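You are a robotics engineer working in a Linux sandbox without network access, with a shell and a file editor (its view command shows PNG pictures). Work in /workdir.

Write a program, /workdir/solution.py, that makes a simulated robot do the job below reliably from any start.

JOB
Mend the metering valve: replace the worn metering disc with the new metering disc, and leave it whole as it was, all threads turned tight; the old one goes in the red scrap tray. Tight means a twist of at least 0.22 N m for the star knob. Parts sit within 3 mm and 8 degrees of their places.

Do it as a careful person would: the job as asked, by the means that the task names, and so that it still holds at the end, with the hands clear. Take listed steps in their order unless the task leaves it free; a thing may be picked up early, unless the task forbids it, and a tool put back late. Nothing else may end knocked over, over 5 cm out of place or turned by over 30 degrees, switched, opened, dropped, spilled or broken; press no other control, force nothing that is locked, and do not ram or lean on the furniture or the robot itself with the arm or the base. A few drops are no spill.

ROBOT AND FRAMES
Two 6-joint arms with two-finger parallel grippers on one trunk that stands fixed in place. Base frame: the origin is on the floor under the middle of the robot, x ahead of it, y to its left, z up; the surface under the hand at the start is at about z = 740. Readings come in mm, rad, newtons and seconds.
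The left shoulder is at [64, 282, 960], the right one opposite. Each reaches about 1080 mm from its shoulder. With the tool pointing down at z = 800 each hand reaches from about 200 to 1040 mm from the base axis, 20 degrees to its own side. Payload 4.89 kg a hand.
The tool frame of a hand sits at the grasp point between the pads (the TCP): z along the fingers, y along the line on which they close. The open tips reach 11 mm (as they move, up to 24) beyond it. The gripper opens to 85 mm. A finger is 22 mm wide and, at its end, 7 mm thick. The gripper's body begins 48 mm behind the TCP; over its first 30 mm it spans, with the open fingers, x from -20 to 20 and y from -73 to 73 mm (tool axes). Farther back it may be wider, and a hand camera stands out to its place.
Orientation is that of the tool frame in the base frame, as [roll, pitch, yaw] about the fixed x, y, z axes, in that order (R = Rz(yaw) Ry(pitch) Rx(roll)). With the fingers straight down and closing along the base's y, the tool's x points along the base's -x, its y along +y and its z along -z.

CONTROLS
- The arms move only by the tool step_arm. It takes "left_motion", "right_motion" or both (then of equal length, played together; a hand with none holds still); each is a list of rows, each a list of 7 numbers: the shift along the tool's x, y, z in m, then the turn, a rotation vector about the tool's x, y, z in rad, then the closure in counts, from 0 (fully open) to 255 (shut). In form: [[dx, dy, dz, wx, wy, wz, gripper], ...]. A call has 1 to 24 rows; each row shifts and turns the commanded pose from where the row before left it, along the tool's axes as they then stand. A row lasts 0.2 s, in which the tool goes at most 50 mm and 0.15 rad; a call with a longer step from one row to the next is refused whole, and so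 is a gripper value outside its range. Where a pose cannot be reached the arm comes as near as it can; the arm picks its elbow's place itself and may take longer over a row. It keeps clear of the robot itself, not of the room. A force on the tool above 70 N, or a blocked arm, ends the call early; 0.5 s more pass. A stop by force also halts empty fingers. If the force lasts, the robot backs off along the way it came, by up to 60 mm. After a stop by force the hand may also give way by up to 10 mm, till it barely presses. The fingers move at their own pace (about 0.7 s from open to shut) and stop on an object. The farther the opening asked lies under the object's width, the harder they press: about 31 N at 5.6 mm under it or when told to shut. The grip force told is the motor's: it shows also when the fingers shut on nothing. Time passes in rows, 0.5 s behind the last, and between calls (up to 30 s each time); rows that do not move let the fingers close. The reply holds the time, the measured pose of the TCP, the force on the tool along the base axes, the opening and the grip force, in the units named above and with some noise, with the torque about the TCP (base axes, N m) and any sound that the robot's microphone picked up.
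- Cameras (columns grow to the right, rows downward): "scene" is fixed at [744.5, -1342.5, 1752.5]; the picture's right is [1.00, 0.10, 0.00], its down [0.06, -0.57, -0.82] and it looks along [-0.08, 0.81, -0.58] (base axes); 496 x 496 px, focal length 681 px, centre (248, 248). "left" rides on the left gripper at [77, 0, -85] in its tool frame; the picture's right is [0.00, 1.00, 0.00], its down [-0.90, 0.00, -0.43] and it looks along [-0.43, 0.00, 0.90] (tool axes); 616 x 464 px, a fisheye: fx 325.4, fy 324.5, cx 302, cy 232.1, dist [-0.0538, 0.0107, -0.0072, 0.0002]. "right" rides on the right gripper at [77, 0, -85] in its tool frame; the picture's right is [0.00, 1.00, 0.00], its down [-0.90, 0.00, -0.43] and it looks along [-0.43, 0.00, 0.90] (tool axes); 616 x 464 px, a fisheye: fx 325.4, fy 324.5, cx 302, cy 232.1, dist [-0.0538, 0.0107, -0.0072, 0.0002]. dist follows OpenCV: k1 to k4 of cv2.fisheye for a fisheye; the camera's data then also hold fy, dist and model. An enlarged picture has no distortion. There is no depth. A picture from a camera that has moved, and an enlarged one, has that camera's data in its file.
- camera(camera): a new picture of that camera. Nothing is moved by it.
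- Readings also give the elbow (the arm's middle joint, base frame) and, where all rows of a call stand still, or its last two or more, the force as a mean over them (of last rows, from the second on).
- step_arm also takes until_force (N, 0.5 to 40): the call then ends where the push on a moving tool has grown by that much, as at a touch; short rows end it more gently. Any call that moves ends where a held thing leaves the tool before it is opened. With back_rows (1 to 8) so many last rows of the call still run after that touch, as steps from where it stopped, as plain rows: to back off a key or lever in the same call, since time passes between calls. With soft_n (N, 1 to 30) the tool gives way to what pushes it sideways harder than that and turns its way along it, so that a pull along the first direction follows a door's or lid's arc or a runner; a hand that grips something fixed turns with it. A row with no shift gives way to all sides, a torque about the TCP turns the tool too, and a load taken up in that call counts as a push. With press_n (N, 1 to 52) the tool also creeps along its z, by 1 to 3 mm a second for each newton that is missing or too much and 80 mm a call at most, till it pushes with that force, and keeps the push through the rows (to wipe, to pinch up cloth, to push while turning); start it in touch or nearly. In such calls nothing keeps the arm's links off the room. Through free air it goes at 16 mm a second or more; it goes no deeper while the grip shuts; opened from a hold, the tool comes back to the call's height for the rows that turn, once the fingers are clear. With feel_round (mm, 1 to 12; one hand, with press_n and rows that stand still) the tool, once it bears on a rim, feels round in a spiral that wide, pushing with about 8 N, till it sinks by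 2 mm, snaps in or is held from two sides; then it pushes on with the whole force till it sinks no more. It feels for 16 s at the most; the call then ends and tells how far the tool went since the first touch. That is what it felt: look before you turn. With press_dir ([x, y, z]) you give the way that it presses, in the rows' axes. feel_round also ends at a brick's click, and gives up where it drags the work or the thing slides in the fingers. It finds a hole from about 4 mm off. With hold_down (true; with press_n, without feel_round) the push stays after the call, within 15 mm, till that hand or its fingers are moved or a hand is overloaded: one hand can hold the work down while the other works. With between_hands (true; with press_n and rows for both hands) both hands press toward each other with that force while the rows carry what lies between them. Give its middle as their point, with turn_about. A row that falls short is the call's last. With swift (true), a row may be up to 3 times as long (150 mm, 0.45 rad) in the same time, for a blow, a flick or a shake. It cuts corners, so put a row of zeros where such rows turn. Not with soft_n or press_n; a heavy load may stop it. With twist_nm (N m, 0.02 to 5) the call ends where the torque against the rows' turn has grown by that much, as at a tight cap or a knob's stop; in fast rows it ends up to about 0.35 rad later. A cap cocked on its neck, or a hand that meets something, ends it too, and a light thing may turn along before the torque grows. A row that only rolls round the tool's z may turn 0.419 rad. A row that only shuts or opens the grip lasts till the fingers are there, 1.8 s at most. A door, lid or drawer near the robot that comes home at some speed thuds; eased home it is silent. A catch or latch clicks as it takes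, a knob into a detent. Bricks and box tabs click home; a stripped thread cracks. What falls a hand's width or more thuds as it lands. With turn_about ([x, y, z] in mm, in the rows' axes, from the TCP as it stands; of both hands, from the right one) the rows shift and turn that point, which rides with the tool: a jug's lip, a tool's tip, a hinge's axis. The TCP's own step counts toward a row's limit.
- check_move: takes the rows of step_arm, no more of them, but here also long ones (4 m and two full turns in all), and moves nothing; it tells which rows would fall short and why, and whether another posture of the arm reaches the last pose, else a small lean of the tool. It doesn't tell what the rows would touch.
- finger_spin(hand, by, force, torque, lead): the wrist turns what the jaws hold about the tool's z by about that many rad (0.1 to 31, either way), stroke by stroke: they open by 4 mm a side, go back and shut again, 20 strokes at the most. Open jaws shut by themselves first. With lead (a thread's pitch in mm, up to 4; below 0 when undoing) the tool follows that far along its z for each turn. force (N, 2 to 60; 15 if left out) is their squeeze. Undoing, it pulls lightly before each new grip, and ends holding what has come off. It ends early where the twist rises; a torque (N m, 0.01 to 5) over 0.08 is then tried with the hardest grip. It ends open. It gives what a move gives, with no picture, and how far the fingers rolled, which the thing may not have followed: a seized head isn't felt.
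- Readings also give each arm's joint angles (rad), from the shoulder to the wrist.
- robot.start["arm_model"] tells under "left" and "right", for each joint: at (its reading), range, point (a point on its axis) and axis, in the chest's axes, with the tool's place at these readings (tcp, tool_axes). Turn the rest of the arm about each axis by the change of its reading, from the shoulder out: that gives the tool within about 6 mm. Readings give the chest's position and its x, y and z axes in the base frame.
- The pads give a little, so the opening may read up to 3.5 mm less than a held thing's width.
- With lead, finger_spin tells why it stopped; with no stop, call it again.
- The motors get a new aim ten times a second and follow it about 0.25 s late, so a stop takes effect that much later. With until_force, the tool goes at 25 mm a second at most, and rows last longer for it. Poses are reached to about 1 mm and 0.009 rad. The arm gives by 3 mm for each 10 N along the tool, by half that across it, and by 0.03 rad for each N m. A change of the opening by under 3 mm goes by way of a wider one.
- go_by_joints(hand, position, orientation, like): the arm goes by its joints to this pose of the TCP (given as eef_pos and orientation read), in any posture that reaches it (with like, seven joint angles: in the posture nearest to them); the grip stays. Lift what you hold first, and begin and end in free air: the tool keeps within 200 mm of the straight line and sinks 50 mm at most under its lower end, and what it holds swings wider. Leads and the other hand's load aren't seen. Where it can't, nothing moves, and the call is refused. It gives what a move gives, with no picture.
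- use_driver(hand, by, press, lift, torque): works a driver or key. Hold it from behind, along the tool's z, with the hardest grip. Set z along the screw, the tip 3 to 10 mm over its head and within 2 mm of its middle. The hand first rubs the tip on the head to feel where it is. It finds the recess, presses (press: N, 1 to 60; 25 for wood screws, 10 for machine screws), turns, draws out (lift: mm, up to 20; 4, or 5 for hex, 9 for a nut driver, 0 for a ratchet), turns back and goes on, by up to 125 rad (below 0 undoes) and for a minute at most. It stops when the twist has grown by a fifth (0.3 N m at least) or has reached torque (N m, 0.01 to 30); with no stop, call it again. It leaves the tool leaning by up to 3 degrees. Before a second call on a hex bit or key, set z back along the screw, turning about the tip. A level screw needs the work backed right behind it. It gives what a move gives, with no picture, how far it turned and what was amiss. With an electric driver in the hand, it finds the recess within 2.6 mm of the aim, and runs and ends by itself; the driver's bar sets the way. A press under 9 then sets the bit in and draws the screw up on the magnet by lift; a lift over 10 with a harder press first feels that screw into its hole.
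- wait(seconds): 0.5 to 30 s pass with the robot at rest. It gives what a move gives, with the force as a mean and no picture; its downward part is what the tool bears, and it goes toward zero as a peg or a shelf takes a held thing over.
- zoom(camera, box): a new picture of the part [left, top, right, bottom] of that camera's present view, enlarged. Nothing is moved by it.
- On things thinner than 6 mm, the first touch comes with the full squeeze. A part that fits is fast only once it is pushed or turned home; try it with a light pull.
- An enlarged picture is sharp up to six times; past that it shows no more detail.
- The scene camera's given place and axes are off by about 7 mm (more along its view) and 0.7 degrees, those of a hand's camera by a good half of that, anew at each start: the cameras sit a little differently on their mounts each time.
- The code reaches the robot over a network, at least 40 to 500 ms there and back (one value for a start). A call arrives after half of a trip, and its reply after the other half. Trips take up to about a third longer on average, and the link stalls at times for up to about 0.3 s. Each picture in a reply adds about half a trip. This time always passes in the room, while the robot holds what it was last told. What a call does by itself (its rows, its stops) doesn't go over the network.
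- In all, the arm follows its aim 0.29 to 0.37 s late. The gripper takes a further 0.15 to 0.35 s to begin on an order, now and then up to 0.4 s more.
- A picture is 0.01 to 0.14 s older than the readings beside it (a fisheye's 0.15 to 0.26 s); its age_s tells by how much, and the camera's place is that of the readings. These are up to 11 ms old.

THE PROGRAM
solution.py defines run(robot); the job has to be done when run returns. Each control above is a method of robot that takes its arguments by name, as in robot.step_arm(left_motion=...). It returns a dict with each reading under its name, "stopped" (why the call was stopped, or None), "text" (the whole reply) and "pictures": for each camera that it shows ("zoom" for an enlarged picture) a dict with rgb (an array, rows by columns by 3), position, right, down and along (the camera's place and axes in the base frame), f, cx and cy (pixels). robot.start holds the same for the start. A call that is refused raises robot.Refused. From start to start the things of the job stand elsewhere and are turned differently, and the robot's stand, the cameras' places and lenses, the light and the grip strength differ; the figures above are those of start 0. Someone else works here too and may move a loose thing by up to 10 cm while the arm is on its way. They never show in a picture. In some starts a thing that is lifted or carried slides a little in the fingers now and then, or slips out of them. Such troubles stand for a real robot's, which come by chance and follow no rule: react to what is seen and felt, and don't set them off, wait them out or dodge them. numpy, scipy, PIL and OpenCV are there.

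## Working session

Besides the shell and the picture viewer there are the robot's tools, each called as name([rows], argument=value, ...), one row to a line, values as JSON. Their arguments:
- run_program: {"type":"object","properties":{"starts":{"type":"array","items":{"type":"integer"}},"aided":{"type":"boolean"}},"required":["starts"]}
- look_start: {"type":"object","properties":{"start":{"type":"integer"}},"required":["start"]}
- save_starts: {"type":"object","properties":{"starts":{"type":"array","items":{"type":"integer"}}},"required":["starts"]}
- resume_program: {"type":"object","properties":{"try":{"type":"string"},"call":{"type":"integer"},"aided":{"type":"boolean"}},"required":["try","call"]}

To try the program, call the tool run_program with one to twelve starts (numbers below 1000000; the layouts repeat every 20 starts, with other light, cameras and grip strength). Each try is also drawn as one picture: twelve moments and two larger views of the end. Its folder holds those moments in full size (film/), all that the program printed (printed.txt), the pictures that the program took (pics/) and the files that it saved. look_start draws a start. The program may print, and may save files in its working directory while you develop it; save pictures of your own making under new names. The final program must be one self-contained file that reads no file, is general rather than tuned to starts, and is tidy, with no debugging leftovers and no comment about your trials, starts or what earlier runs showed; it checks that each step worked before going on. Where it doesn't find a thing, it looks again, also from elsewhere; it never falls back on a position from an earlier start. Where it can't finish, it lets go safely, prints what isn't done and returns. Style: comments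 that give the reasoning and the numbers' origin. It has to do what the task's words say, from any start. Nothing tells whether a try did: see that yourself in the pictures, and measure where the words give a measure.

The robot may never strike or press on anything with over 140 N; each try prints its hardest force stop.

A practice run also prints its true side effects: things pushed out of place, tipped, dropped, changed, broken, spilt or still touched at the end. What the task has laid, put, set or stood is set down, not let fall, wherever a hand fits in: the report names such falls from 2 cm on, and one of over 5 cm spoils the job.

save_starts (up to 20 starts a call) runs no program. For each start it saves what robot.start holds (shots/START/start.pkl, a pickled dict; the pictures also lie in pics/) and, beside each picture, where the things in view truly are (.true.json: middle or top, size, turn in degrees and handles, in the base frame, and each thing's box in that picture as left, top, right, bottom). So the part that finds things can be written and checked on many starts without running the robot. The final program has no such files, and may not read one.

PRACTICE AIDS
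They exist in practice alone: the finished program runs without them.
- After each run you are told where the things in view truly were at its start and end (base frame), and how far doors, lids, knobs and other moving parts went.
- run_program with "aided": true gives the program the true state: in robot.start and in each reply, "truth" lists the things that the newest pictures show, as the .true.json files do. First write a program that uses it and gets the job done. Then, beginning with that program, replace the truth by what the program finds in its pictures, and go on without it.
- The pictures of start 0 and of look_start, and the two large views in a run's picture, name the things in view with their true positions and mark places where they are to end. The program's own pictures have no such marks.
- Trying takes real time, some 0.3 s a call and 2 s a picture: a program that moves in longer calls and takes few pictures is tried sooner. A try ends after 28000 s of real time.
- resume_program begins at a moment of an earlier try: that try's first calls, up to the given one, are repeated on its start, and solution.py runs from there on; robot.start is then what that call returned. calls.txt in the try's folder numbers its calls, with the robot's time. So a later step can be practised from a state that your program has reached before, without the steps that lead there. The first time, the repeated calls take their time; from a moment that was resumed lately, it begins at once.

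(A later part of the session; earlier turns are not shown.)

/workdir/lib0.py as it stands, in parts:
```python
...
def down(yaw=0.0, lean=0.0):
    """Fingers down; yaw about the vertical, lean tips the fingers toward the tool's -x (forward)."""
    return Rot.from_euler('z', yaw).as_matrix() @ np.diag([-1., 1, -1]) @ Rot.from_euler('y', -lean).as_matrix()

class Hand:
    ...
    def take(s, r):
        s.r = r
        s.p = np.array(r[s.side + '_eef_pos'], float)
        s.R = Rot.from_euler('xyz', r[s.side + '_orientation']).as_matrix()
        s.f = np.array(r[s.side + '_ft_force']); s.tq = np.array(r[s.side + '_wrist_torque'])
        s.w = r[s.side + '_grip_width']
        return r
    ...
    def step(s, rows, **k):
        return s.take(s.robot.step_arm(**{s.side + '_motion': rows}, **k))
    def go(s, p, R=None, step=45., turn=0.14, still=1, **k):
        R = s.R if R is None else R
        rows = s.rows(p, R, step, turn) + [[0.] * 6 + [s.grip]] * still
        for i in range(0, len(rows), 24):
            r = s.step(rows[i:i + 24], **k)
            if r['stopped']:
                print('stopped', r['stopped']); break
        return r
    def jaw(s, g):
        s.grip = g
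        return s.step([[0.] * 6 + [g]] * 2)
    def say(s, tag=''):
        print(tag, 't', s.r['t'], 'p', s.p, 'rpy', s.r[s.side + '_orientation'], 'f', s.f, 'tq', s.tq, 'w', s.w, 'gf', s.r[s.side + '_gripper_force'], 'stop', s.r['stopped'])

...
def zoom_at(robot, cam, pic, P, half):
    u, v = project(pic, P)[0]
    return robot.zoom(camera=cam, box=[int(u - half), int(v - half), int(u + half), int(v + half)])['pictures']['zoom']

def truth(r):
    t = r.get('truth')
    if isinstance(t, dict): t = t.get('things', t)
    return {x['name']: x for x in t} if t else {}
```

run_program(starts=[3], aided=true)

```text
start 3: the program ran to its end; ended at 42 s after 33 calls; force stops 0; side effects: none; picture: runs/003_start3/film.png
truly, at the start (base frame, mm): new metering disc middle [561.0, 165.0, 756.0], turned 145.0 degrees; valve cover middle [488.0, 30.0, 804.0], turned -90.0 degrees; star knob middle [480.0, 30.0, 827.0], turned -90.0 degrees; scrap top [505.0, -174.0, 744.0], turned -95.0 degrees; red scrap tray middle [505.0, -174.0, 751.0], turned -95.0 degrees; valve leaflet middle [758.0, -5.0, 873.0], turned -84.0 degrees; address label middle [531.0, -460.0, 815.0], turned -90.0 degrees; label feeder middle [576.0, -460.0, 777.0], turned -90.0 degrees
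truly, at the end (base frame, mm): new metering disc middle [561.0, 165.0, 756.0], turned 145.0 degrees; valve cover middle [488.0, 30.0, 804.0], turned -90.0 degrees; star knob middle [480.0, 30.0, 827.0], turned -90.0 degrees; scrap top [505.0, -174.0, 744.0], turned -95.0 degrees; valve leaflet middle [758.0, -5.0, 873.0], turned -84.0 degrees; red scrap tray middle [505.0, -174.0, 751.0], turned -95.0 degrees; address label middle [531.0, -460.0, 815.0], turned -90.0 degrees; label feeder middle [576.0, -460.0, 777.0], turned -90.0 degrees
_grip_width', 'left_gripper_force', 'left_joint angles', 'left_elbow', 'right_eef_pos', 'right_orientation', 'right_ft_force', 'right_wrist_torque', 'right_grip_width', 'right_gripper_force', 'right_joint angles', 'right_elbow', "left joints allow a turn about the tool's z of", 'chest position', 'chest axes', 'truth', 'pictures']) dict_keys([])
b t 4.3 p [4.8050e+02 3.0000e-01 1.0007e+03] rpy [-3.138, 0.595, -3.138] f [ 0.2  0.2 -0.3] tq [0.   0.02 0.02] w 85.3 gf 0.0 stop None
taken
1.57 times; it has an f, cx and cy of its own
{'position': array([ 3.6960e+02, -2.0000e-01,  1.0276e+03]), 'right': array([-3.0e-04,  1.0e+00, -2.7e-03]), 'down': array([0.5049, 0.0025, 0.8632]), 'along': array([ 0.8632, -0.0011, -0.5049]), 'f': 512.4, 'cx': 300.4, 'cy': 428.9, 'age_s': 0.188, 'rgb': (616, 616, 3)}
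3.66 times; it has an f, cx and cy of its own
{'position': array([ 3.6960e+02, -2.0000e-01,  1.0276e+03]), 'right': array([-3.0e-04,  1.0e+00, -2.8e-03]), 'down': array([0.5049, 0.0026, 0.8632]), 'along': array([ 0.8632, -0.0011, -0.5049]), 'f': 1191.7, 'cx': 577.8, 'cy': 660.5, 'age_s': 0.188, 'rgb': (616, 616, 3)}
3.87 times; it has an f, cx and cy of its own
{'position': array([ 3.6960e+02, -2.0000e-01,  1.0277e+03]), 'right': array([-3.0e-04,  1.0e+00, -2.7e-03]), 'down': array([0.5049, 0.0026, 0.8632]), 'along': array([ 0.8632, -0.0011, -0.5049]), 'f': 1259.1, 'cx': 271.8, 'cy': 663.0, 'age_s': 0.188, 'rgb': (616, 616, 3)}
3.58 times; it has an f, cx and cy of its own
{'position': array([ 3.6960e+02, -2.0000e-01,  1.0276e+03]), 'right': array([-3.0e-04,  1.0e+00, -2.8e-03]), 'down': array([0.5049, 0.0026, 0.8632]), 'along': array([ 0.8632, -0.0011, -0.5049]), 'f': 1164.5, 'cx': -26.4, 'cy': 659.5, 'age_s': 0.188, 'rgb': (616, 616, 3)}
v0 t 10.1 p [470.3  29.9 896.4] rpy [-3.141, 0.0, 3.14] f [ 0.  -1.4 -0.1] tq [0.   0.   0.04] w 85.3 gf 0.1 stop None
v1 t 14.3 p [513.2  30.6 890.1] rpy [3.14, -0.44, 3.138] f [ 0.2 -0.3 -0.1] tq [ 0.   -0.04  0.01] w 85.3 gf 0.1 stop None
v2 t 20.0 p [470.5  -6.9 888.9] rpy [3.138, 0.302, -1.84] f [-0.3  0.3  0.5] tq [-0.01  0.02  0.01] w 85.3 gf 0.1 stop None
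v3 t 27.3 p [470.2  65.5 888.4] rpy [3.14, 0.302, 1.836] f [ 0.  -0.6  0.1] tq [ 0.03 -0.03  0.  ] w 85.3 gf 0.1 stop None
d0 t 34.6 p [532.8 164.2 847.6] rpy [3.141, 0.197, -3.138] f [-0.4 -0.3  0.1] tq [-0.01 -0.01  0.01] w 85.3 gf 0.0 stop None
d1 t 41.0 p [593.2 166.3 846.7] rpy [-3.141, -0.442, -3.14] f [ 0.8  0.3 -0.2] tq [ 0.   -0.01  0.01] w 85.3 gf 0.1 stop None
```

```bash
cd /workdir; ls runs/003_start3 runs/003_start3/pics; head -c 3500 runs/003_start3/printed.txt | tail -c 1900; cat runs/003_start3/calls.txt | head; cat > mont.py <<'EOF'
import sys
from PIL import Image, ImageDraw
out, cols, size = sys.argv[1], int(sys.argv[2]), int(sys.argv[3])
fs = sys.argv[4:]
rows = (len(fs) + cols - 1) // cols
W = Image.new('RGB', (cols * size, rows * size))
for j, f in enumerate(fs):
    im = Image.open(f).convert('RGB')
    s = size / max(im.size); im = im.resize((int(im.size[0]*s), int(im.size[1]*s)), Image.LANCZOS)
    ImageDraw.Draw(im).text((5, 5), f[-40:], fill=(255, 255, 0))
    W.paste(im, ((j % cols) * size, (j // cols) * size))
W.save(out)
EOF
python3 mont.py tmp/a.png 2 616 $(ls runs/003_start3/pics/*zoom*.png | head -4); python3 mont.py tmp/b.png 3 616 $(ls runs/003_start3/pics/*zoom*.png | tail -6)
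```

```text
runs/003_start3:
calls.txt
film
film.png
pics
pics.pkl
printed.txt
solution.py

runs/003_start3/pics:
000_left.json
000_left.png
000_right.json
000_right.png
000_scene.json
000_scene.png
003_left.json
003_left.png
004_zoom.json
004_zoom.png
006_zoom.json
006_zoom.png
007_zoom.json
007_zoom.png
008_zoom.json
008_zoom.png
011_left.json
011_left.png
013_zoom.json
013_zoom.png
016_left.json
016_left.png
017_zoom.json
017_zoom.png
021_left.json
021_left.png
022_zoom.json
022_zoom.png
026_left.json
026_left.png
028_zoom.json
028_zoom.png
033_left.json
033_left.png
034_zoom.json
034_zoom.png
039_left.json
039_left.png
040_zoom.json
040_zoom.png
01] w 85.3 gf 0.0 stop None
t: 2.2
left_eef_pos: [498.6, 29.5, 1079.3]
left_orientation: [3.14, 0.0, -3.141]
left_ft_force: [0.3, 0.1, -0.2]
left_wrist_torque: [0.01, -0.01, 0.01]
left_grip_width: 85.3
left_gripper_force: 0.0
left_joint angles: [0.497, 0.199, 0.0, 1.513, 1.712, 1.573, 0.497]
left_elbow: [131.5, 375.4, 1375.7]
right_eef_pos: [605.1, -183.8, 1042.2]
right_orientation: [3.142, 0.0, -3.142]
right_ft_force: [0.3, 1.3, 0.4]
right_wrist_torque: [-0.01, 0.0, 0.0]
right_grip_width: 85.1
right_gripper_force: 0.0
right_joint angles: [0.182, 0.23, 0.0, 1.571, 1.801, 1.571, 0.182]
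right_elbow: [151.5, -396.9, 1373.6]
left joints allow a turn about the tool's z of: [3.491, -2.443]
chest position: [0.0, 0.1, 959.9]
chest axes: [[1.0, -0.0001, 0.0], [0.0001, 1.0, -0.0001], [0.0, 0.0001, 1.0]]
dict_keys(['stopped', 'text', 't', 'left_eef_pos', 'left_orientation', 'left_ft_force', 'left_wrist_torque', 'left_grip_width', 'left_gripper_force', 'left_joint angles', 'left_elbow', 'right_eef_pos', 'right_orientation', 'right_ft_force', 'right_wrist_torque', 'right_grip_width', 'right_gripper_force', 'right_joint angles', 'right_elbow', "left joints allow a turn about the tool's z of", 'chest position', 'chest axes', 'truth', 'pictures']) dict_keys([])
b t 4.3 p [4.8050e+02 3.0000e-01 1.0007e+03] rpy [-3.138, 0.595, -3.138] f [ 0.2  0.2 -0.3] tq [0.   0.02 0.02] w 85.3 gf 0.0 stop None
taken
1.57 times; it has an f, cx and cy of its own
{'position': array([ 3.6960e+02, -2.0000e-01,  1.0276e+03]), 'right': array([-3.0e-04,  1.0e+00, -2.7e-03]), 'down': array([0.5049, 0.0025, 0.8632]), 'along': array([ 0.8632, -0.0011, -0.5049]), 'f': 512.4, 'cx': 300.4, 'cy': 428.9, 'age_s': 0.188, 'rgb': (616, 616, 3)}
3.66 times; it has an f, cx and cy of its own
{'position': array([ 3.6960e+02, -2.0000e-01,  1.0276e+03]), 'right': array([-3.0e-04,  1.0e+00, -2.8e-03]), 'down': array([0.5041 2.2 s step_arm
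2 4.3 s step_arm
3 4.7 s camera
4 5.0 s zoom
5 5.4 s zoom
6 5.8 s zoom
7 6.3 s zoom
8 8.0 s step_arm
9 10.1 s step_arm
10 10.3 s camera
```

View /workdir/tmp/a.png

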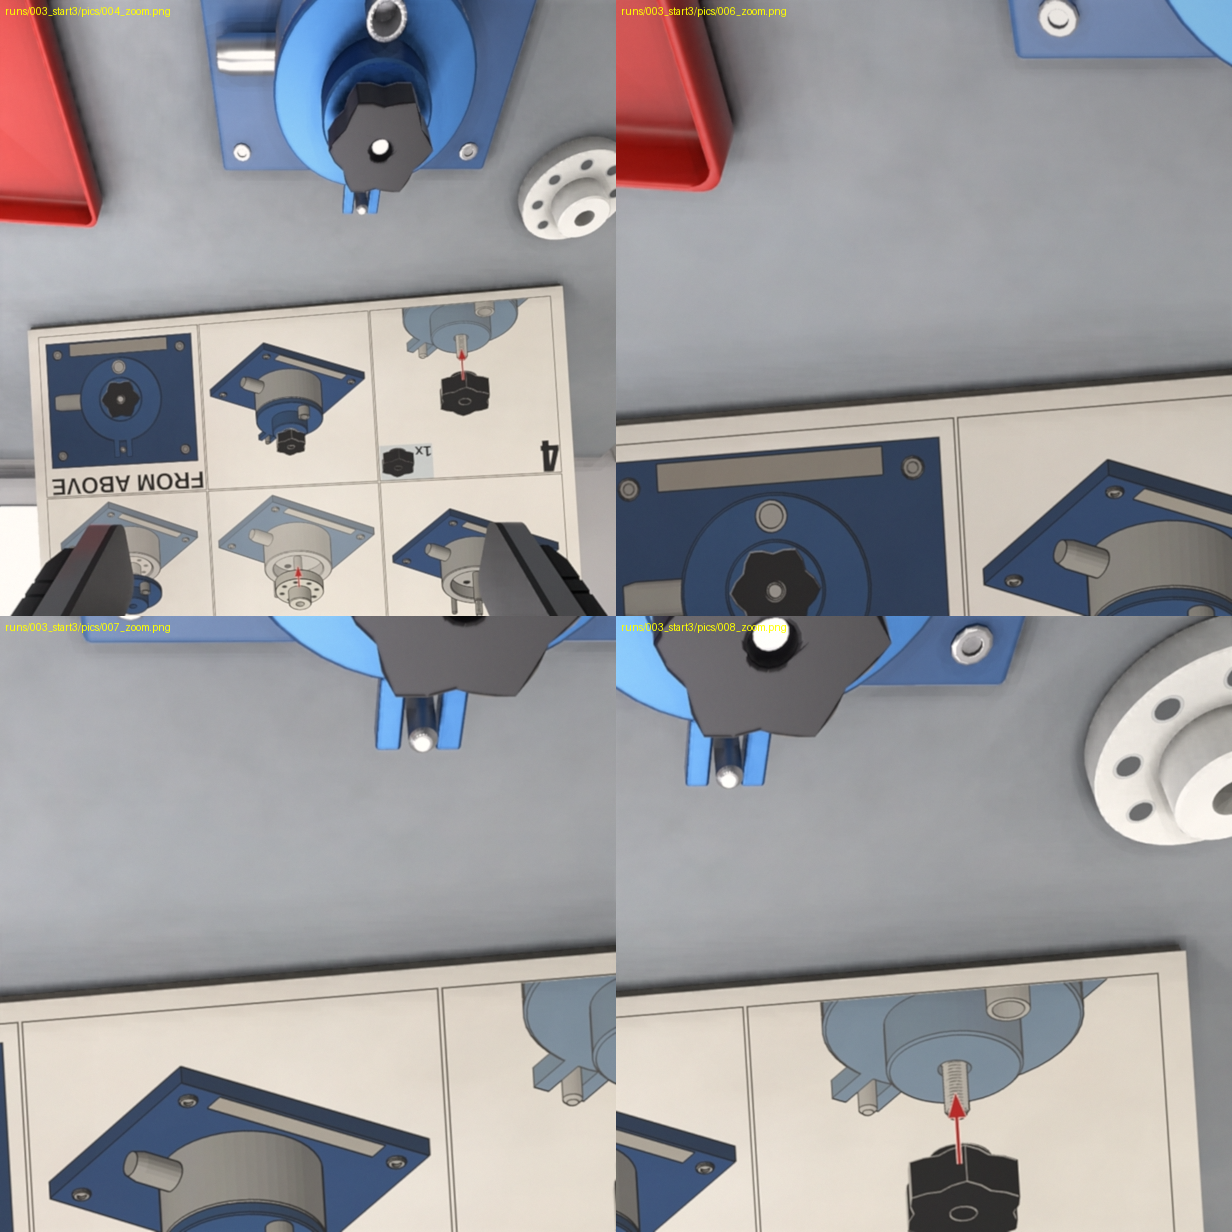

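View /workdir/tmp/b.png

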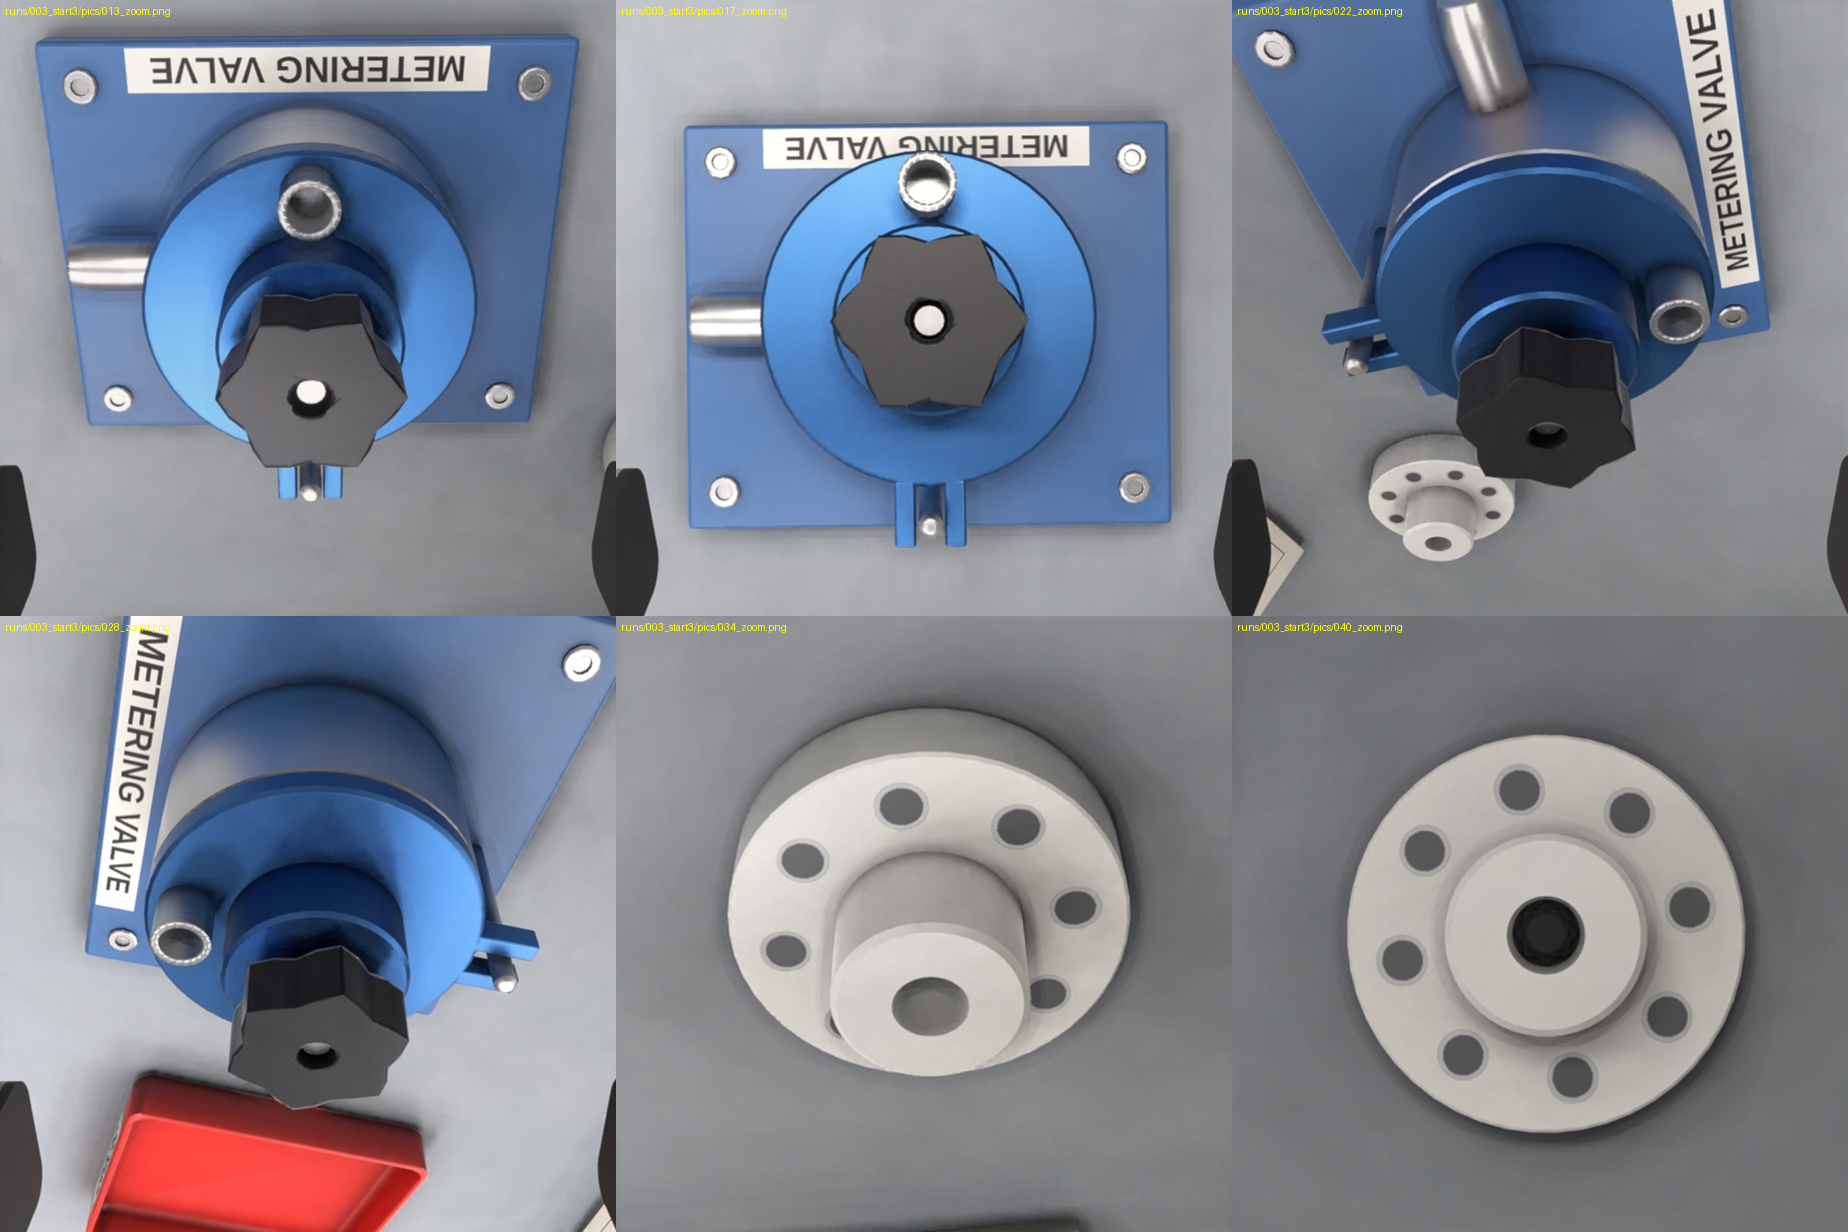

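```bash
cd /workdir; cat > solution.py <<'EOF'
import sys; sys.path.insert(0, '/workdir')
from lib0 import *
def run(robot):
    H = Hand(robot, 'left')
    pics = {}
    r = H.go([520, 0, 1000], down(0, 0.95)); H.say('b')
    r = robot.camera(camera='left'); pic = r['pictures']['left']; pics['l0'] = pic
    for k, P in enumerate([[790, 130, 930], [790,0,930], [800,-130,930], [720,120,800]]):
        pics['z%d' % k] = zoom_at(robot, 'left', pic, P, 65)
    H.go([480, 30, 950], down(np.pi/2*0)); H.say('over')
    H.go([480, 30, 870]); H.go([480, 30, 835], step=15); H.say('at knob')
    pic = robot.camera(camera='left')['pictures']['left']
    H.go([480, 30, 870]); H.go([480, 30, 870], down(np.pi/6)); H.go([480, 30, 838], step=15); H.say('at knob')
    H.jaw(160); H.say('grip')
    pic = robot.camera(camera='left')['pictures']['left']
    r = H.take(robot.finger_spin(hand='left', by=-12, force=30, lead=-1.25)); print(r['text']); print(truth(r).get('star knob'))
    r = robot.camera(camera='left'); print(truth(r).get('star knob'))
    pickle.dump(pics, open('pics.pkl', 'wb'))
EOF
```

```text
(no output)
```

run_program(starts=[3], aided=true)

```text
start 3: the program ran to its end; ended at 86 s after 17 calls; force stops 0; side effects: none; picture: runs/004_start3/film.png
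truly, at the start (base frame, mm): new metering disc middle [561.0, 165.0, 756.0], turned 145.0 degrees; valve cover middle [488.0, 30.0, 804.0], turned -90.0 degrees; star knob middle [480.0, 30.0, 827.0], turned -90.0 degrees; scrap top [505.0, -174.0, 744.0], turned -95.0 degrees; red scrap tray middle [505.0, -174.0, 751.0], turned -95.0 degrees; valve leaflet middle [758.0, -5.0, 873.0], turned -84.0 degrees; address label middle [531.0, -460.0, 815.0], turned -90.0 degrees; label feeder middle [576.0, -460.0, 777.0], turned -90.0 degrees
truly, at the end (base frame, mm): new metering disc middle [561.0, 165.0, 756.0], turned 145.0 degrees; valve cover middle [488.0, 30.0, 804.0], turned -90.0 degrees; star knob middle [480.0, 30.0, 830.0], turned -116.0 degrees; scrap top [505.0, -174.0, 744.0], turned -95.0 degrees; red scrap tray middle [505.0, -174.0, 751.0], turned -95.0 degrees; valve leaflet middle [758.0, -5.0, 873.0], turned -84.0 degrees; address label middle [531.0, -460.0, 815.0], turned -90.0 degrees; label feeder middle [576.0, -460.0, 777.0], turned -90.0 degrees
b t 2.4 p [ 5.1960e+02 -2.0000e-01  1.0003e+03] rpy [-3.138, 0.949, -3.138] f [ 0.4 -0.1  0.5] tq [-0.02  0.03  0.01] w 85.3 gf 0.1 stop None
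over t 7.0 p [479.2  29.9 949.8] rpy [3.135, 0.002, -3.142] f [-0.4 -0.5  0.3] tq [-0.01 -0.01  0.  ] w 85.3 gf 0.0 stop None
at knob t 10.3 p [479.3  30.4 835.1] rpy [-3.141, 0.0, -3.141] f [ 0.  -1.4 -0.1] tq [0.   0.   0.04] w 85.3 gf 0.1 stop None
at knob t 15.6 p [478.9  30.7 837.1] rpy [3.141, 0.0, -2.618] f [ 0.2  0.3 -0.2] tq [0.01 0.01 0.02] w 85.3 gf 0.0 stop None
grip t 18.4 p [479.8  29.8 839.6] rpy [-3.14, 0.002, -2.622] f [ 2.4 -0.2  4.3] tq [ 0.04  0.08 -0.01] w 38.3 gf 25.8 stop None
t: 85.2
left_eef_pos: [480.0, 30.1, 842.3]
left_orientation: [3.13, -0.005, 3.08]
left_ft_force: [0.5, -0.2, 0.6]
left_mean force: [0.34, 0.07, 0.1]
left_wrist_torque: [0.02, 0.0, 0.02]
left_grip_width: 56.9
left_gripper_force: 0.1
left_joint angles: [0.517, 0.414, 0.0, 1.897, 2.3, 1.58, 0.456]
left_elbow: [205.8, 331.0, 1347.1]
right_eef_pos: [605.1, -183.8, 1042.2]
right_orientation: [3.142, 0.0, -3.142]
right_ft_force: [0.6, -1.0, 0.8]
right_mean force: [-0.06, 0.05, -0.03]
right_wrist_torque: [0.0, 0.03, 0.02]
right_grip_width: 85.1
right_gripper_force: 0.0
right_joint angles: [0.182, 0.23, 0.0, 1.571, 1.801, 1.571, 0.182]
right_elbow: [151.5, -396.9, 1373.6]
chest position: [0.0, 0.1, 959.9]
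chest axes: [[1.0, 0.0, 0.0], [0.0, 1.0, 0.0], [0.0, 0.0, 1.0]]
fingers rolled: -12.008
strokes: 6
{'name': 'star knob', 'centre': [480.0, 30.0, 830.0], 'size': [40.0, 40.0, 21.0], 'yaw': -116.0, 'tilt': 0, 'foot_top_z': [819.0, 840.0]}
{'name': 'star knob', 'centre': [480.0, 30.0, 830.0], 'size': [40.0, 40.0, 21.0], 'yaw': -116.0, 'tilt': 0, 'foot_top_z': [819.0, 840.0]}
```

```bash
cd /workdir; cat runs/004_start3/calls.txt | tr '\n' ';'; python3 -c "
from PIL import Image
import glob
for i,f in enumerate(sorted(glob.glob('runs/004_start3/pics/*zoom*.png'))):
    Image.open(f).rotate(180).save(f'tmp/z{i}.png')
"; python3 mont.py tmp/a.png 3 616 tmp/z[0-3].png $(ls runs/004_start3/pics/*left*.png | tail -2)
```

```text
1 2.4 s step_arm;2 2.7 s camera;3 3.1 s zoom;4 3.6 s zoom;5 4.0 s zoom;6 4.4 s zoom;7 7.0 s step_arm;8 8.6 s step_arm;9 10.3 s step_arm;10 10.6 s camera;11 12.0 s step_arm;12 13.9 s step_arm;13 15.6 s step_arm;14 18.4 s step_arm;15 18.6 s camera;16 85.2 s finger_spin;17 85.4 s camera;
```

View /workdir/tmp/a.png

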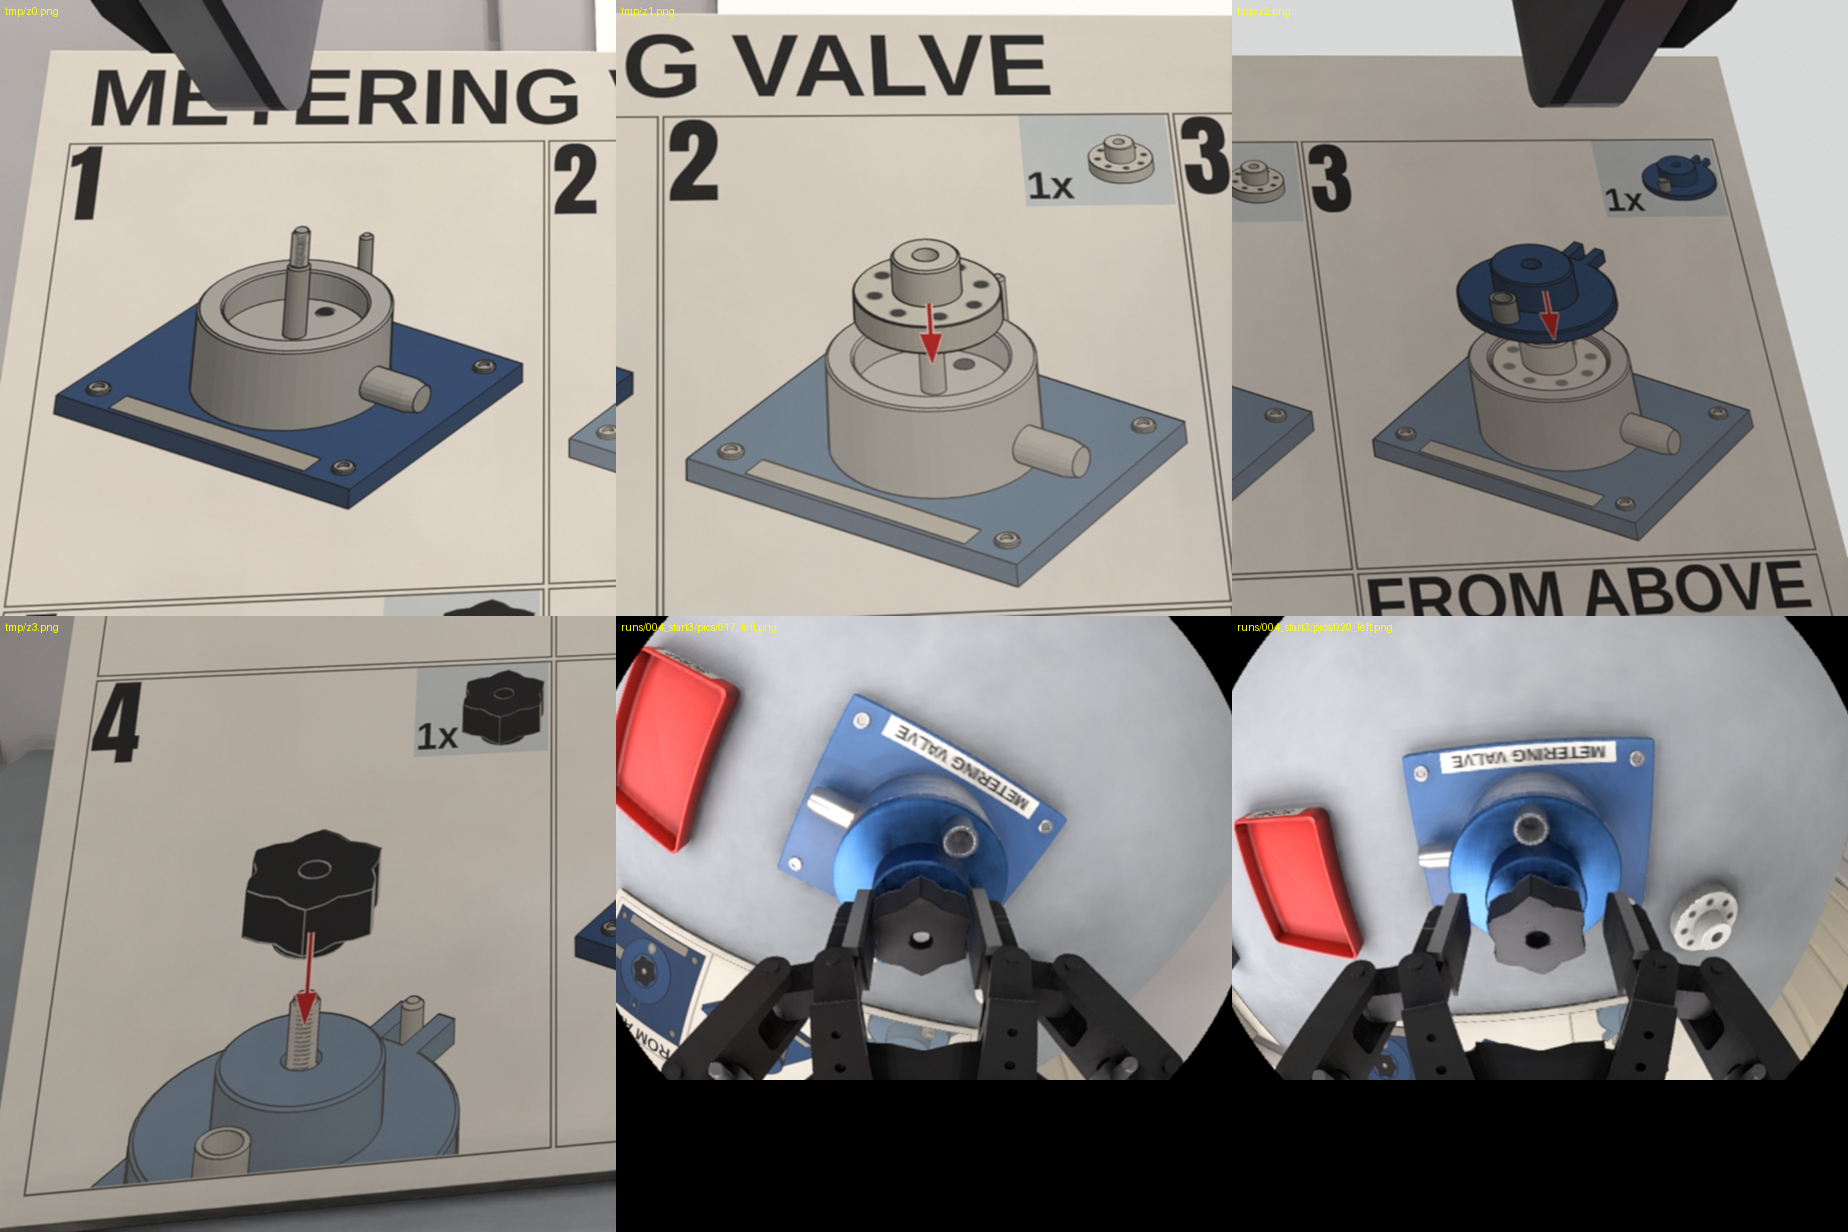

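```bash
cd /workdir; cat > solution.py <<'EOF'
import sys; sys.path.insert(0, '/workdir')
from lib0 import *
import time
KEY = "left joints allow a turn about the tool's z of"
def run(robot):
    H = Hand(robot, 'left')
    t0 = time.time()
    H.go([480, 30, 950], down(0)); H.say('over')
    for i in range(2):
        H.step([[0.]*7]*2); H.say('zero')
    for i in range(3):
        H.go([480, 30, 950], down(0)); H.say('fix')
    for i in range(3):
        H.step([[0.0003,0,0,0,0,0,0],[0.]*7]); H.say('0.3')
    print(H.r.get(KEY), H.r['left_joint angles'])
    y0 = -np.radians(150)
    H.go([480, 30, 900], down(y0/2));H.go([480, 30, 900], down(y0)); print(H.r.get(KEY), H.r['left_joint angles'])
    r = robot.check_move(left_motion=[[0,0,0,0,0,-5.236,0]]); print(r['text'])
    y0 = -np.radians(90)
    H.go([480, 30, 900], down(y0)); print(H.r.get(KEY), H.r['left_joint angles'])
    H.grip = 100
    z = 843.
    H.go([480, 30, z], down(y0), step=20); H.go([480, 30, z], down(y0)); H.say('at knob')
    A = np.radians(240); n = 10
    for k in range(22):
        H.jaw(255); H.say('grip')
        dz = 1.25 * A / 2 / np.pi
        H.step([[0, 0, -dz / n / 1000, 0, 0, -A / n, 255]] * n + [[0.] * 6 + [255]] * 2); z += dz; H.say('turned')
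        H.step([[0, 0, -0.002, 0, 0, 0, 255]] + [[0.] * 6 + [255]] * 3); H.say('pull')
        f = H.f[2]
        if k > 3 and f > -2: 
            r = robot.camera(camera='left'); print(k, truth(r).get('star knob'))
            break
        H.step([[0, 0, 0.002, 0, 0, 0, 255]])
        H.jaw(100)
        H.step([[0, 0, 0, 0, 0, A / n, 100]] * n + [[0.] * 6 + [100]])
        H.go([480, 30, z], down(y0)); H.say('back')
        if k % 4 == 0:
            r = robot.camera(camera='left'); print(k, truth(r).get('star knob'))
        print('real', time.time() - t0)
    H.go(H.p + [0, 0, 30], step=10); H.say('lift')
    r = robot.camera(camera='left'); print(truth(r).get('star knob'))
EOF
```

```text
(no output)
```

run_program(starts=[3], aided=true)

```text
start 3: the program ran to its end; ended at 167 s after 87 calls; force stops 0; side effects: mv knob is still touched; picture: runs/005_start3/film.png
truly, at the start (base frame, mm): new metering disc middle [561.0, 165.0, 756.0], turned 145.0 degrees; valve cover middle [488.0, 30.0, 804.0], turned -90.0 degrees; star knob middle [480.0, 30.0, 827.0], turned -90.0 degrees; scrap top [505.0, -174.0, 744.0], turned -95.0 degrees; red scrap tray middle [505.0, -174.0, 751.0], turned -95.0 degrees; valve leaflet middle [758.0, -5.0, 873.0], turned -84.0 degrees; address label middle [531.0, -460.0, 815.0], turned -90.0 degrees; label feeder middle [576.0, -460.0, 777.0], turned -90.0 degrees
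truly, at the end (base frame, mm): new metering disc middle [561.0, 165.0, 756.0], turned 145.0 degrees; valve cover middle [488.0, 30.0, 804.0], turned -90.0 degrees; star knob middle [479.0, 32.0, 868.0], turned 114.0 degrees; scrap top [505.0, -174.0, 744.0], turned -95.0 degrees; red scrap tray middle [505.0, -174.0, 751.0], turned -95.0 degrees; valve leaflet middle [758.0, -5.0, 873.0], turned -84.0 degrees; address label middle [531.0, -460.0, 815.0], turned -90.0 degrees; label feeder middle [576.0, -460.0, 777.0], turned -90.0 degrees
0.002, 1.567] f [-1.2  0.4  2.7] tq [-0.01  0.02 -0.02] w 37.1 gf 42.4 stop None
turned t 118.5 p [480.   30.  849.2] rpy [-3.14, 0.002, -0.586] f [-0.3 -3.4  0. ] tq [ 0.   -0.02 -0.01] w 37.1 gf 41.5 stop None
pull t 120.2 p [480.   30.  849.2] rpy [-3.14, 0.004, -0.585] f [ 0.1 -3.8 -2.4] tq [ 0.07  0.04 -0.02] w 37.1 gf 42.2 stop None
back t 128.0 p [480.5  29.9 848.7] rpy [-3.14, 0.002, 1.569] f [ 0.3 -0.7 -0.4] tq [-0.01 -0.01 -0.02] w 51.7 gf 0.2 stop None
real 134.10604548454285
grip t 129.8 p [480.1  29.9 848.8] rpy [-3.138, 0.002, 1.569] f [ 0.2 -0.7  0.4] tq [ 0.03  0.01 -0.02] w 39.4 gf 43.1 stop None
turned t 132.8 p [479.8  30.2 849.7] rpy [-3.14, -0.002, -0.586] f [-0.1 -2.4  0.6] tq [ 0.01 -0.01 -0.04] w 39.4 gf 42.8 stop None
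pull t 134.5 p [479.8  30.2 849.7] rpy [-3.141, -0.002, -0.585] f [-0.3 -4.2 -5.7] tq [ 0.01 -0.01 -0.01] w 39.4 gf 43.0 stop None
back t 142.3 p [479.8  30.  849.6] rpy [3.14, 0.004, 1.573] f [ 0.3 -0.5  0.1] tq [0.   0.   0.01] w 51.6 gf 0.1 stop None
real 152.54467630386353
grip t 144.9 p [480.1  30.  849.8] rpy [3.14, -0.002, 1.573] f [ 0.5  0.2 -0.9] tq [ 0.11  0.03 -0.02] w 40.0 gf 42.8 stop None
turned t 147.8 p [479.9  30.1 850.5] rpy [3.14, -0.001, -0.59] f [-0.3 -5.3  0.4] tq [ 0.    0.02 -0.02] w 40.0 gf 42.9 stop None
pull t 149.6 p [479.9  30.1 850.5] rpy [3.14, -0.003, -0.585] f [ 0.6 -9.1 -5.3] tq [ 0.22 -0.18 -0.05] w 40.0 gf 42.5 stop None
back t 157.2 p [479.3  30.5 850.6] rpy [3.138, 0.002, 1.576] f [-0.5 -0.5 -0.4] tq [ 0.   -0.01 -0.04] w 52.4 gf 0.0 stop None
8 {'name': 'star knob', 'centre': [480.0, 30.0, 835.0], 'size': [40.0, 40.0, 21.0], 'yaw': -122.0, 'tilt': 0, 'foot_top_z': [824.0, 845.0]}
real 175.61667609214783
grip t 159.6 p [479.8  30.6 851. ] rpy [3.138, 0.004, 1.576] f [2.4 0.6 1. ] tq [-0.03  0.   -0.04] w 38.9 gf 42.3 stop None
turned t 162.5 p [480.6  30.1 851.9] rpy [3.133, -0.005, -0.588] f [-0.6 -6.9  0. ] tq [-0.11  0.01 -0.02] w 38.9 gf 42.7 stop None
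pull t 164.2 p [480.9  30.4 853.6] rpy [3.135, -0.004, -0.588] f [-0.9 -2.2 -1.1] tq [-0.09 -0.01  0.02] w 38.9 gf 42.8 stop None
9 {'name': 'star knob', 'centre': [480.0, 31.0, 837.0], 'size': [40.0, 40.0, 21.0], 'yaw': 114.0, 'tilt': 1, 'foot_top_z': [827.0, 848.0]}
lift t 166.3 p [480.   31.7 884. ] rpy [3.133, 0.001, -0.59] f [ 0.1  0.3 -0.2] tq [-0.01 -0.03 -0.02] w 38.9 gf 42.9 stop None
{'name': 'star knob', 'centre': [479.0, 32.0, 868.0], 'size': [40.0, 40.0, 21.0], 'yaw': 114.0, 'tilt': 0, 'foot_top_z': [857.0, 879.0]}
```

```bash
cd /workdir; head -52 runs/005_start3/printed.txt | cut -c1-170;  python3 mont.py tmp/a.png 2 616 $(ls runs/005_start3/pics/*left*.png | tail -2)
```

```text
over t 2.4 p [479.1  29.2 949.6] rpy [3.14, 0.0, -3.141] f [ 0.3  0.  -0.2] tq [ 0.02 -0.01  0.01] w 85.3 gf 0.0 stop None
zero t 3.7 p [479.4  29.4 949.8] rpy [3.142, 0.0, -3.141] f [-0.8  0.2  0.4] tq [ 0.01  0.01 -0.01] w 85.3 gf 0.0 stop None
zero t 5.0 p [479.4  29.4 949.8] rpy [3.142, 0.0, -3.141] f [ 0.4 -0.2 -0.4] tq [0.01 0.   0.  ] w 85.3 gf 0.1 stop None
fix t 6.3 p [480.6  30.3 949.9] rpy [3.142, 0.0, -3.141] f [0.2 0.1 0.1] tq [ 0.   -0.01 -0.02] w 85.3 gf 0.1 stop None
fix t 7.6 p [479.6  30.4 949.9] rpy [3.142, 0.0, -3.141] f [ 1.1  0.9 -0.3] tq [0.01 0.01 0.01] w 85.3 gf 0.1 stop None
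fix t 9.0 p [480.5  30.  949.8] rpy [3.142, 0.0, -3.141] f [ 0.1 -0.3 -0.5] tq [ 0.01 -0.02  0.  ] w 85.3 gf 0.1 stop None
0.3 t 10.3 p [480.5  30.  949.8] rpy [3.142, 0.0, -3.141] f [-0.3  0.5  0. ] tq [ 0.01 -0.02 -0.02] w 85.3 gf 0.0 stop None
0.3 t 11.6 p [479.5  30.4 949.9] rpy [3.142, 0.0, -3.141] f [-0.8  0.3 -0.4] tq [-0.01 -0.01 -0.01] w 85.3 gf 0.1 stop None
0.3 t 12.9 p [479.5  30.4 949.9] rpy [3.142, 0.0, -3.141] f [-0.6 -0.4  0.2] tq [ 0.01 -0.01  0.01] w 85.3 gf 0.1 stop None
[3.491, -2.443] [0.511, 0.257, 0.0, 1.789, 2.046, 1.571, 0.511]
[0.873, -5.061] [0.511, 0.321, 0.0, 1.852, 2.173, 1.571, -2.11]
left hand would fall short: row 1 (row 1: joint 6 at its end (1 is at the shoulder); short by 2.0 mm and 0.07 rad; no clear posture reaches the last pose from here; it do
[1.92, -4.014] [0.513, 0.319, 0.0, 1.852, 2.171, 1.573, -1.052]
at knob t 25.3 p [479.6  29.9 842.5] rpy [3.14, 0.0, 1.567] f [ 0.5 -0.1  0.5] tq [-0.02  0.01  0.01] w 52.3 gf 0.0 stop None
grip t 27.8 p [480.1  29.9 842.7] rpy [3.138, 0.0, 1.567] f [ 2.3  0.1 -0.3] tq [ 0.07 -0.01  0.03] w 40.3 gf 42.8 stop None
turned t 30.6 p [480.   30.  843.4] rpy [3.14, -0.002, -0.585] f [-1.4 -2.3 -0.1] tq [ 0.03  0.   -0.04] w 40.3 gf 42.6 stop None
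pull t 32.4 p [480.   30.  843.4] rpy [3.14, -0.002, -0.585] f [ 1.  -2.7 -4. ] tq [ 0.02  0.   -0.03] w 40.3 gf 42.6 stop None
back t 39.8 p [479.6  29.7 843.4] rpy [3.14, -0.002, 1.576] f [ 0.3  0.  -0.2] tq [ 0.01 -0.01 -0.01] w 51.5 gf 0.0 stop None
0 {'name': 'star knob', 'centre': [480.0, 30.0, 828.0], 'size': [40.0, 40.0, 21.0], 'yaw': 147.0, 'tilt': 0, 'foot_top_z': [818.0, 839.0]}
real 42.37187385559082
grip t 42.8 p [479.9  29.7 843.6] rpy [3.14, -0.002, 1.576] f [-0.5  0.4  1.5] tq [-0.01 -0.04 -0.03] w 39.6 gf 42.6 stop None
turned t 45.8 p [479.9  30.1 844.6] rpy [3.14, 0.0, -0.595] f [ 1.5 -0.5  0. ] tq [0.01 0.   0.  ] w 39.6 gf 42.8 stop None
pull t 47.5 p [479.9  30.  844.6] rpy [3.14, 0.0, -0.595] f [-3.7  0.8 -4.7] tq [ 0.    0.   -0.03] w 38.6 gf 42.8 stop None
back t 55.1 p [480.4  29.7 844.4] rpy [-3.141, -0.007, 1.574] f [-1.1  0.3  0.1] tq [-0.02  0.01  0.01] w 51.7 gf 0.0 stop None
real 63.49992060661316
grip t 57.0 p [480.   29.7 844.5] rpy [3.142, -0.005, 1.574] f [ 1.1 -0.2  0. ] tq [ 0.06  0.22 -0.01] w 36.6 gf 42.7 stop None
turned t 60.0 p [479.5  30.1 845.3] rpy [-3.142, -0.004, -0.59] f [-4.2 -4.5  0.6] tq [-0.02  0.   -0.04] w 36.6 gf 42.6 stop None
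pull t 61.7 p [479.5  30.1 845.3] rpy [-3.141, -0.003, -0.586] f [-4.1 -6.3 -4.4] tq [-0.11  0.01  0.  ] w 36.6 gf 42.9 stop None
back t 69.4 p [480.4  29.6 845.1] rpy [3.14, 0.002, 1.578] f [0.6 0.7 0.1] tq [-0.02  0.03 -0.01] w 51.6 gf 0.1 stop None
real 76.92473721504211
grip t 71.4 p [480.2  29.6 845.3] rpy [-3.142, 0.002, 1.578] f [ 0.  -0.8  0.1] tq [ 0.    0.02 -0.01] w 39.2 gf 42.2 stop None
turned t 74.3 p [479.9  30.1 846.1] rpy [3.14, 0.002, -0.59] f [-2.9 -0.9  0.4] tq [-0.02  0.01 -0.04] w 39.2 gf 42.0 stop None
pull t 76.1 p [479.9  30.1 846.1] rpy [3.14, 0.002, -0.584] f [-1.1 -2.1 -5.7] tq [ 0.02 -0.06 -0.04] w 39.2 gf 42.4 stop None
back t 84.0 p [479.7  30.3 846.5] rpy [3.138, 0.005, 1.572] f [0.1 0.2 0. ] tq [ 0.01 -0.01  0.02] w 51.4 gf 0.1 stop None
real 90.03172278404236
grip t 85.9 p [479.9  30.3 846.7] rpy [3.138, 0.005, 1.572] f [-0.6 -0.4  1. ] tq [0.02 0.04 0.03] w 39.8 gf 42.5 stop None
turned t 88.9 p [480.3  30.2 847.4] rpy [3.14, -0.002, -0.59] f [ 0.3 -3.6 -0.7] tq [0.05 0.   0.01] w 39.8 gf 42.7 stop None
pull t 90.6 p [480.3  30.2 847.4] rpy [3.14, -0.002, -0.588] f [ 0.8 -3.9 -5.3] tq [ 0.04 -0.03 -0.06] w 39.8 gf 42.6 stop None
back t 97.9 p [480.   30.8 847.4] rpy [3.137, -0.003, 1.569] f [ 0.9 -0.3  0.7] tq [ 0.03  0.01 -0.01] w 52.5 gf 0.2 stop None
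4 {'name': 'star knob', 'centre': [480.0, 30.0, 832.0], 'size': [40.0, 40.0, 21.0], 'yaw': 11.0, 'tilt': 0, 'foot_top_z': [821.0, 842.0]}
real 103.8384120464325
grip t 100.8 p [479.8  30.7 847.5] rpy [3.14, -0.003, 1.567] f [-2.8  1.2  0.5] tq [-0.04 -0.01 -0.03] w 39.3 gf 42.5 stop None
turned t 103.7 p [480.5  29.6 848.3] rpy [3.138, 0.0, -0.592] f [-0.6 -6.  -0.1] tq [ 0.05  0.03 -0.01] w 38.6 gf 42.4 stop None
pull t 105.4 p [480.5  29.7 848.3] rpy [3.138, 0.0, -0.592] f [ 0.6 -7.9 -4.6] tq [ 0.26 -0.1   0.  ] w 38.6 gf 42.5 stop None
back t 113.2 p [480.4  30.1 848.3] rpy [-3.142, 0.002, 1.569] f [-0.1 -0.6  0.3] tq [0.02 0.01 0.  ] w 51.3 gf 0.0 stop None
real 116.34098887443542
grip t 115.5 p [479.9  30.2 848.5] rpy [-3.14, 0.002, 1.567] f [-1.2  0.4  2.7] tq [-0.01  0.02 -0.02] w 37.1 gf 42.4 stop None
turned t 118.5 p [480.   30.  849.2] rpy [-3.14, 0.002, -0.586] f [-0.3 -3.4  0. ] tq [ 0.   -0.02 -0.01] w 37.1 gf 41.5 stop None
pull t 120.2 p [480.   30.  849.2] rpy [-3.14, 0.004, -0.585] f [ 0.1 -3.8 -2.4] tq [ 0.07  0.04 -0.02] w 37.1 gf 42.2 stop None
back t 128.0 p [480.5  29.9 848.7] rpy [-3.14, 0.002, 1.569] f [ 0.3 -0.7 -0.4] tq [-0.01 -0.01 -0.02] w 51.7 gf 0.2 stop None
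real 134.10604548454285
grip t 129.8 p [480.1  29.9 848.8] rpy [-3.138, 0.002, 1.569] f [ 0.2 -0.7  0.4] tq [ 0.03  0.01 -0.02] w 39.4 gf 43.1 stop None
```

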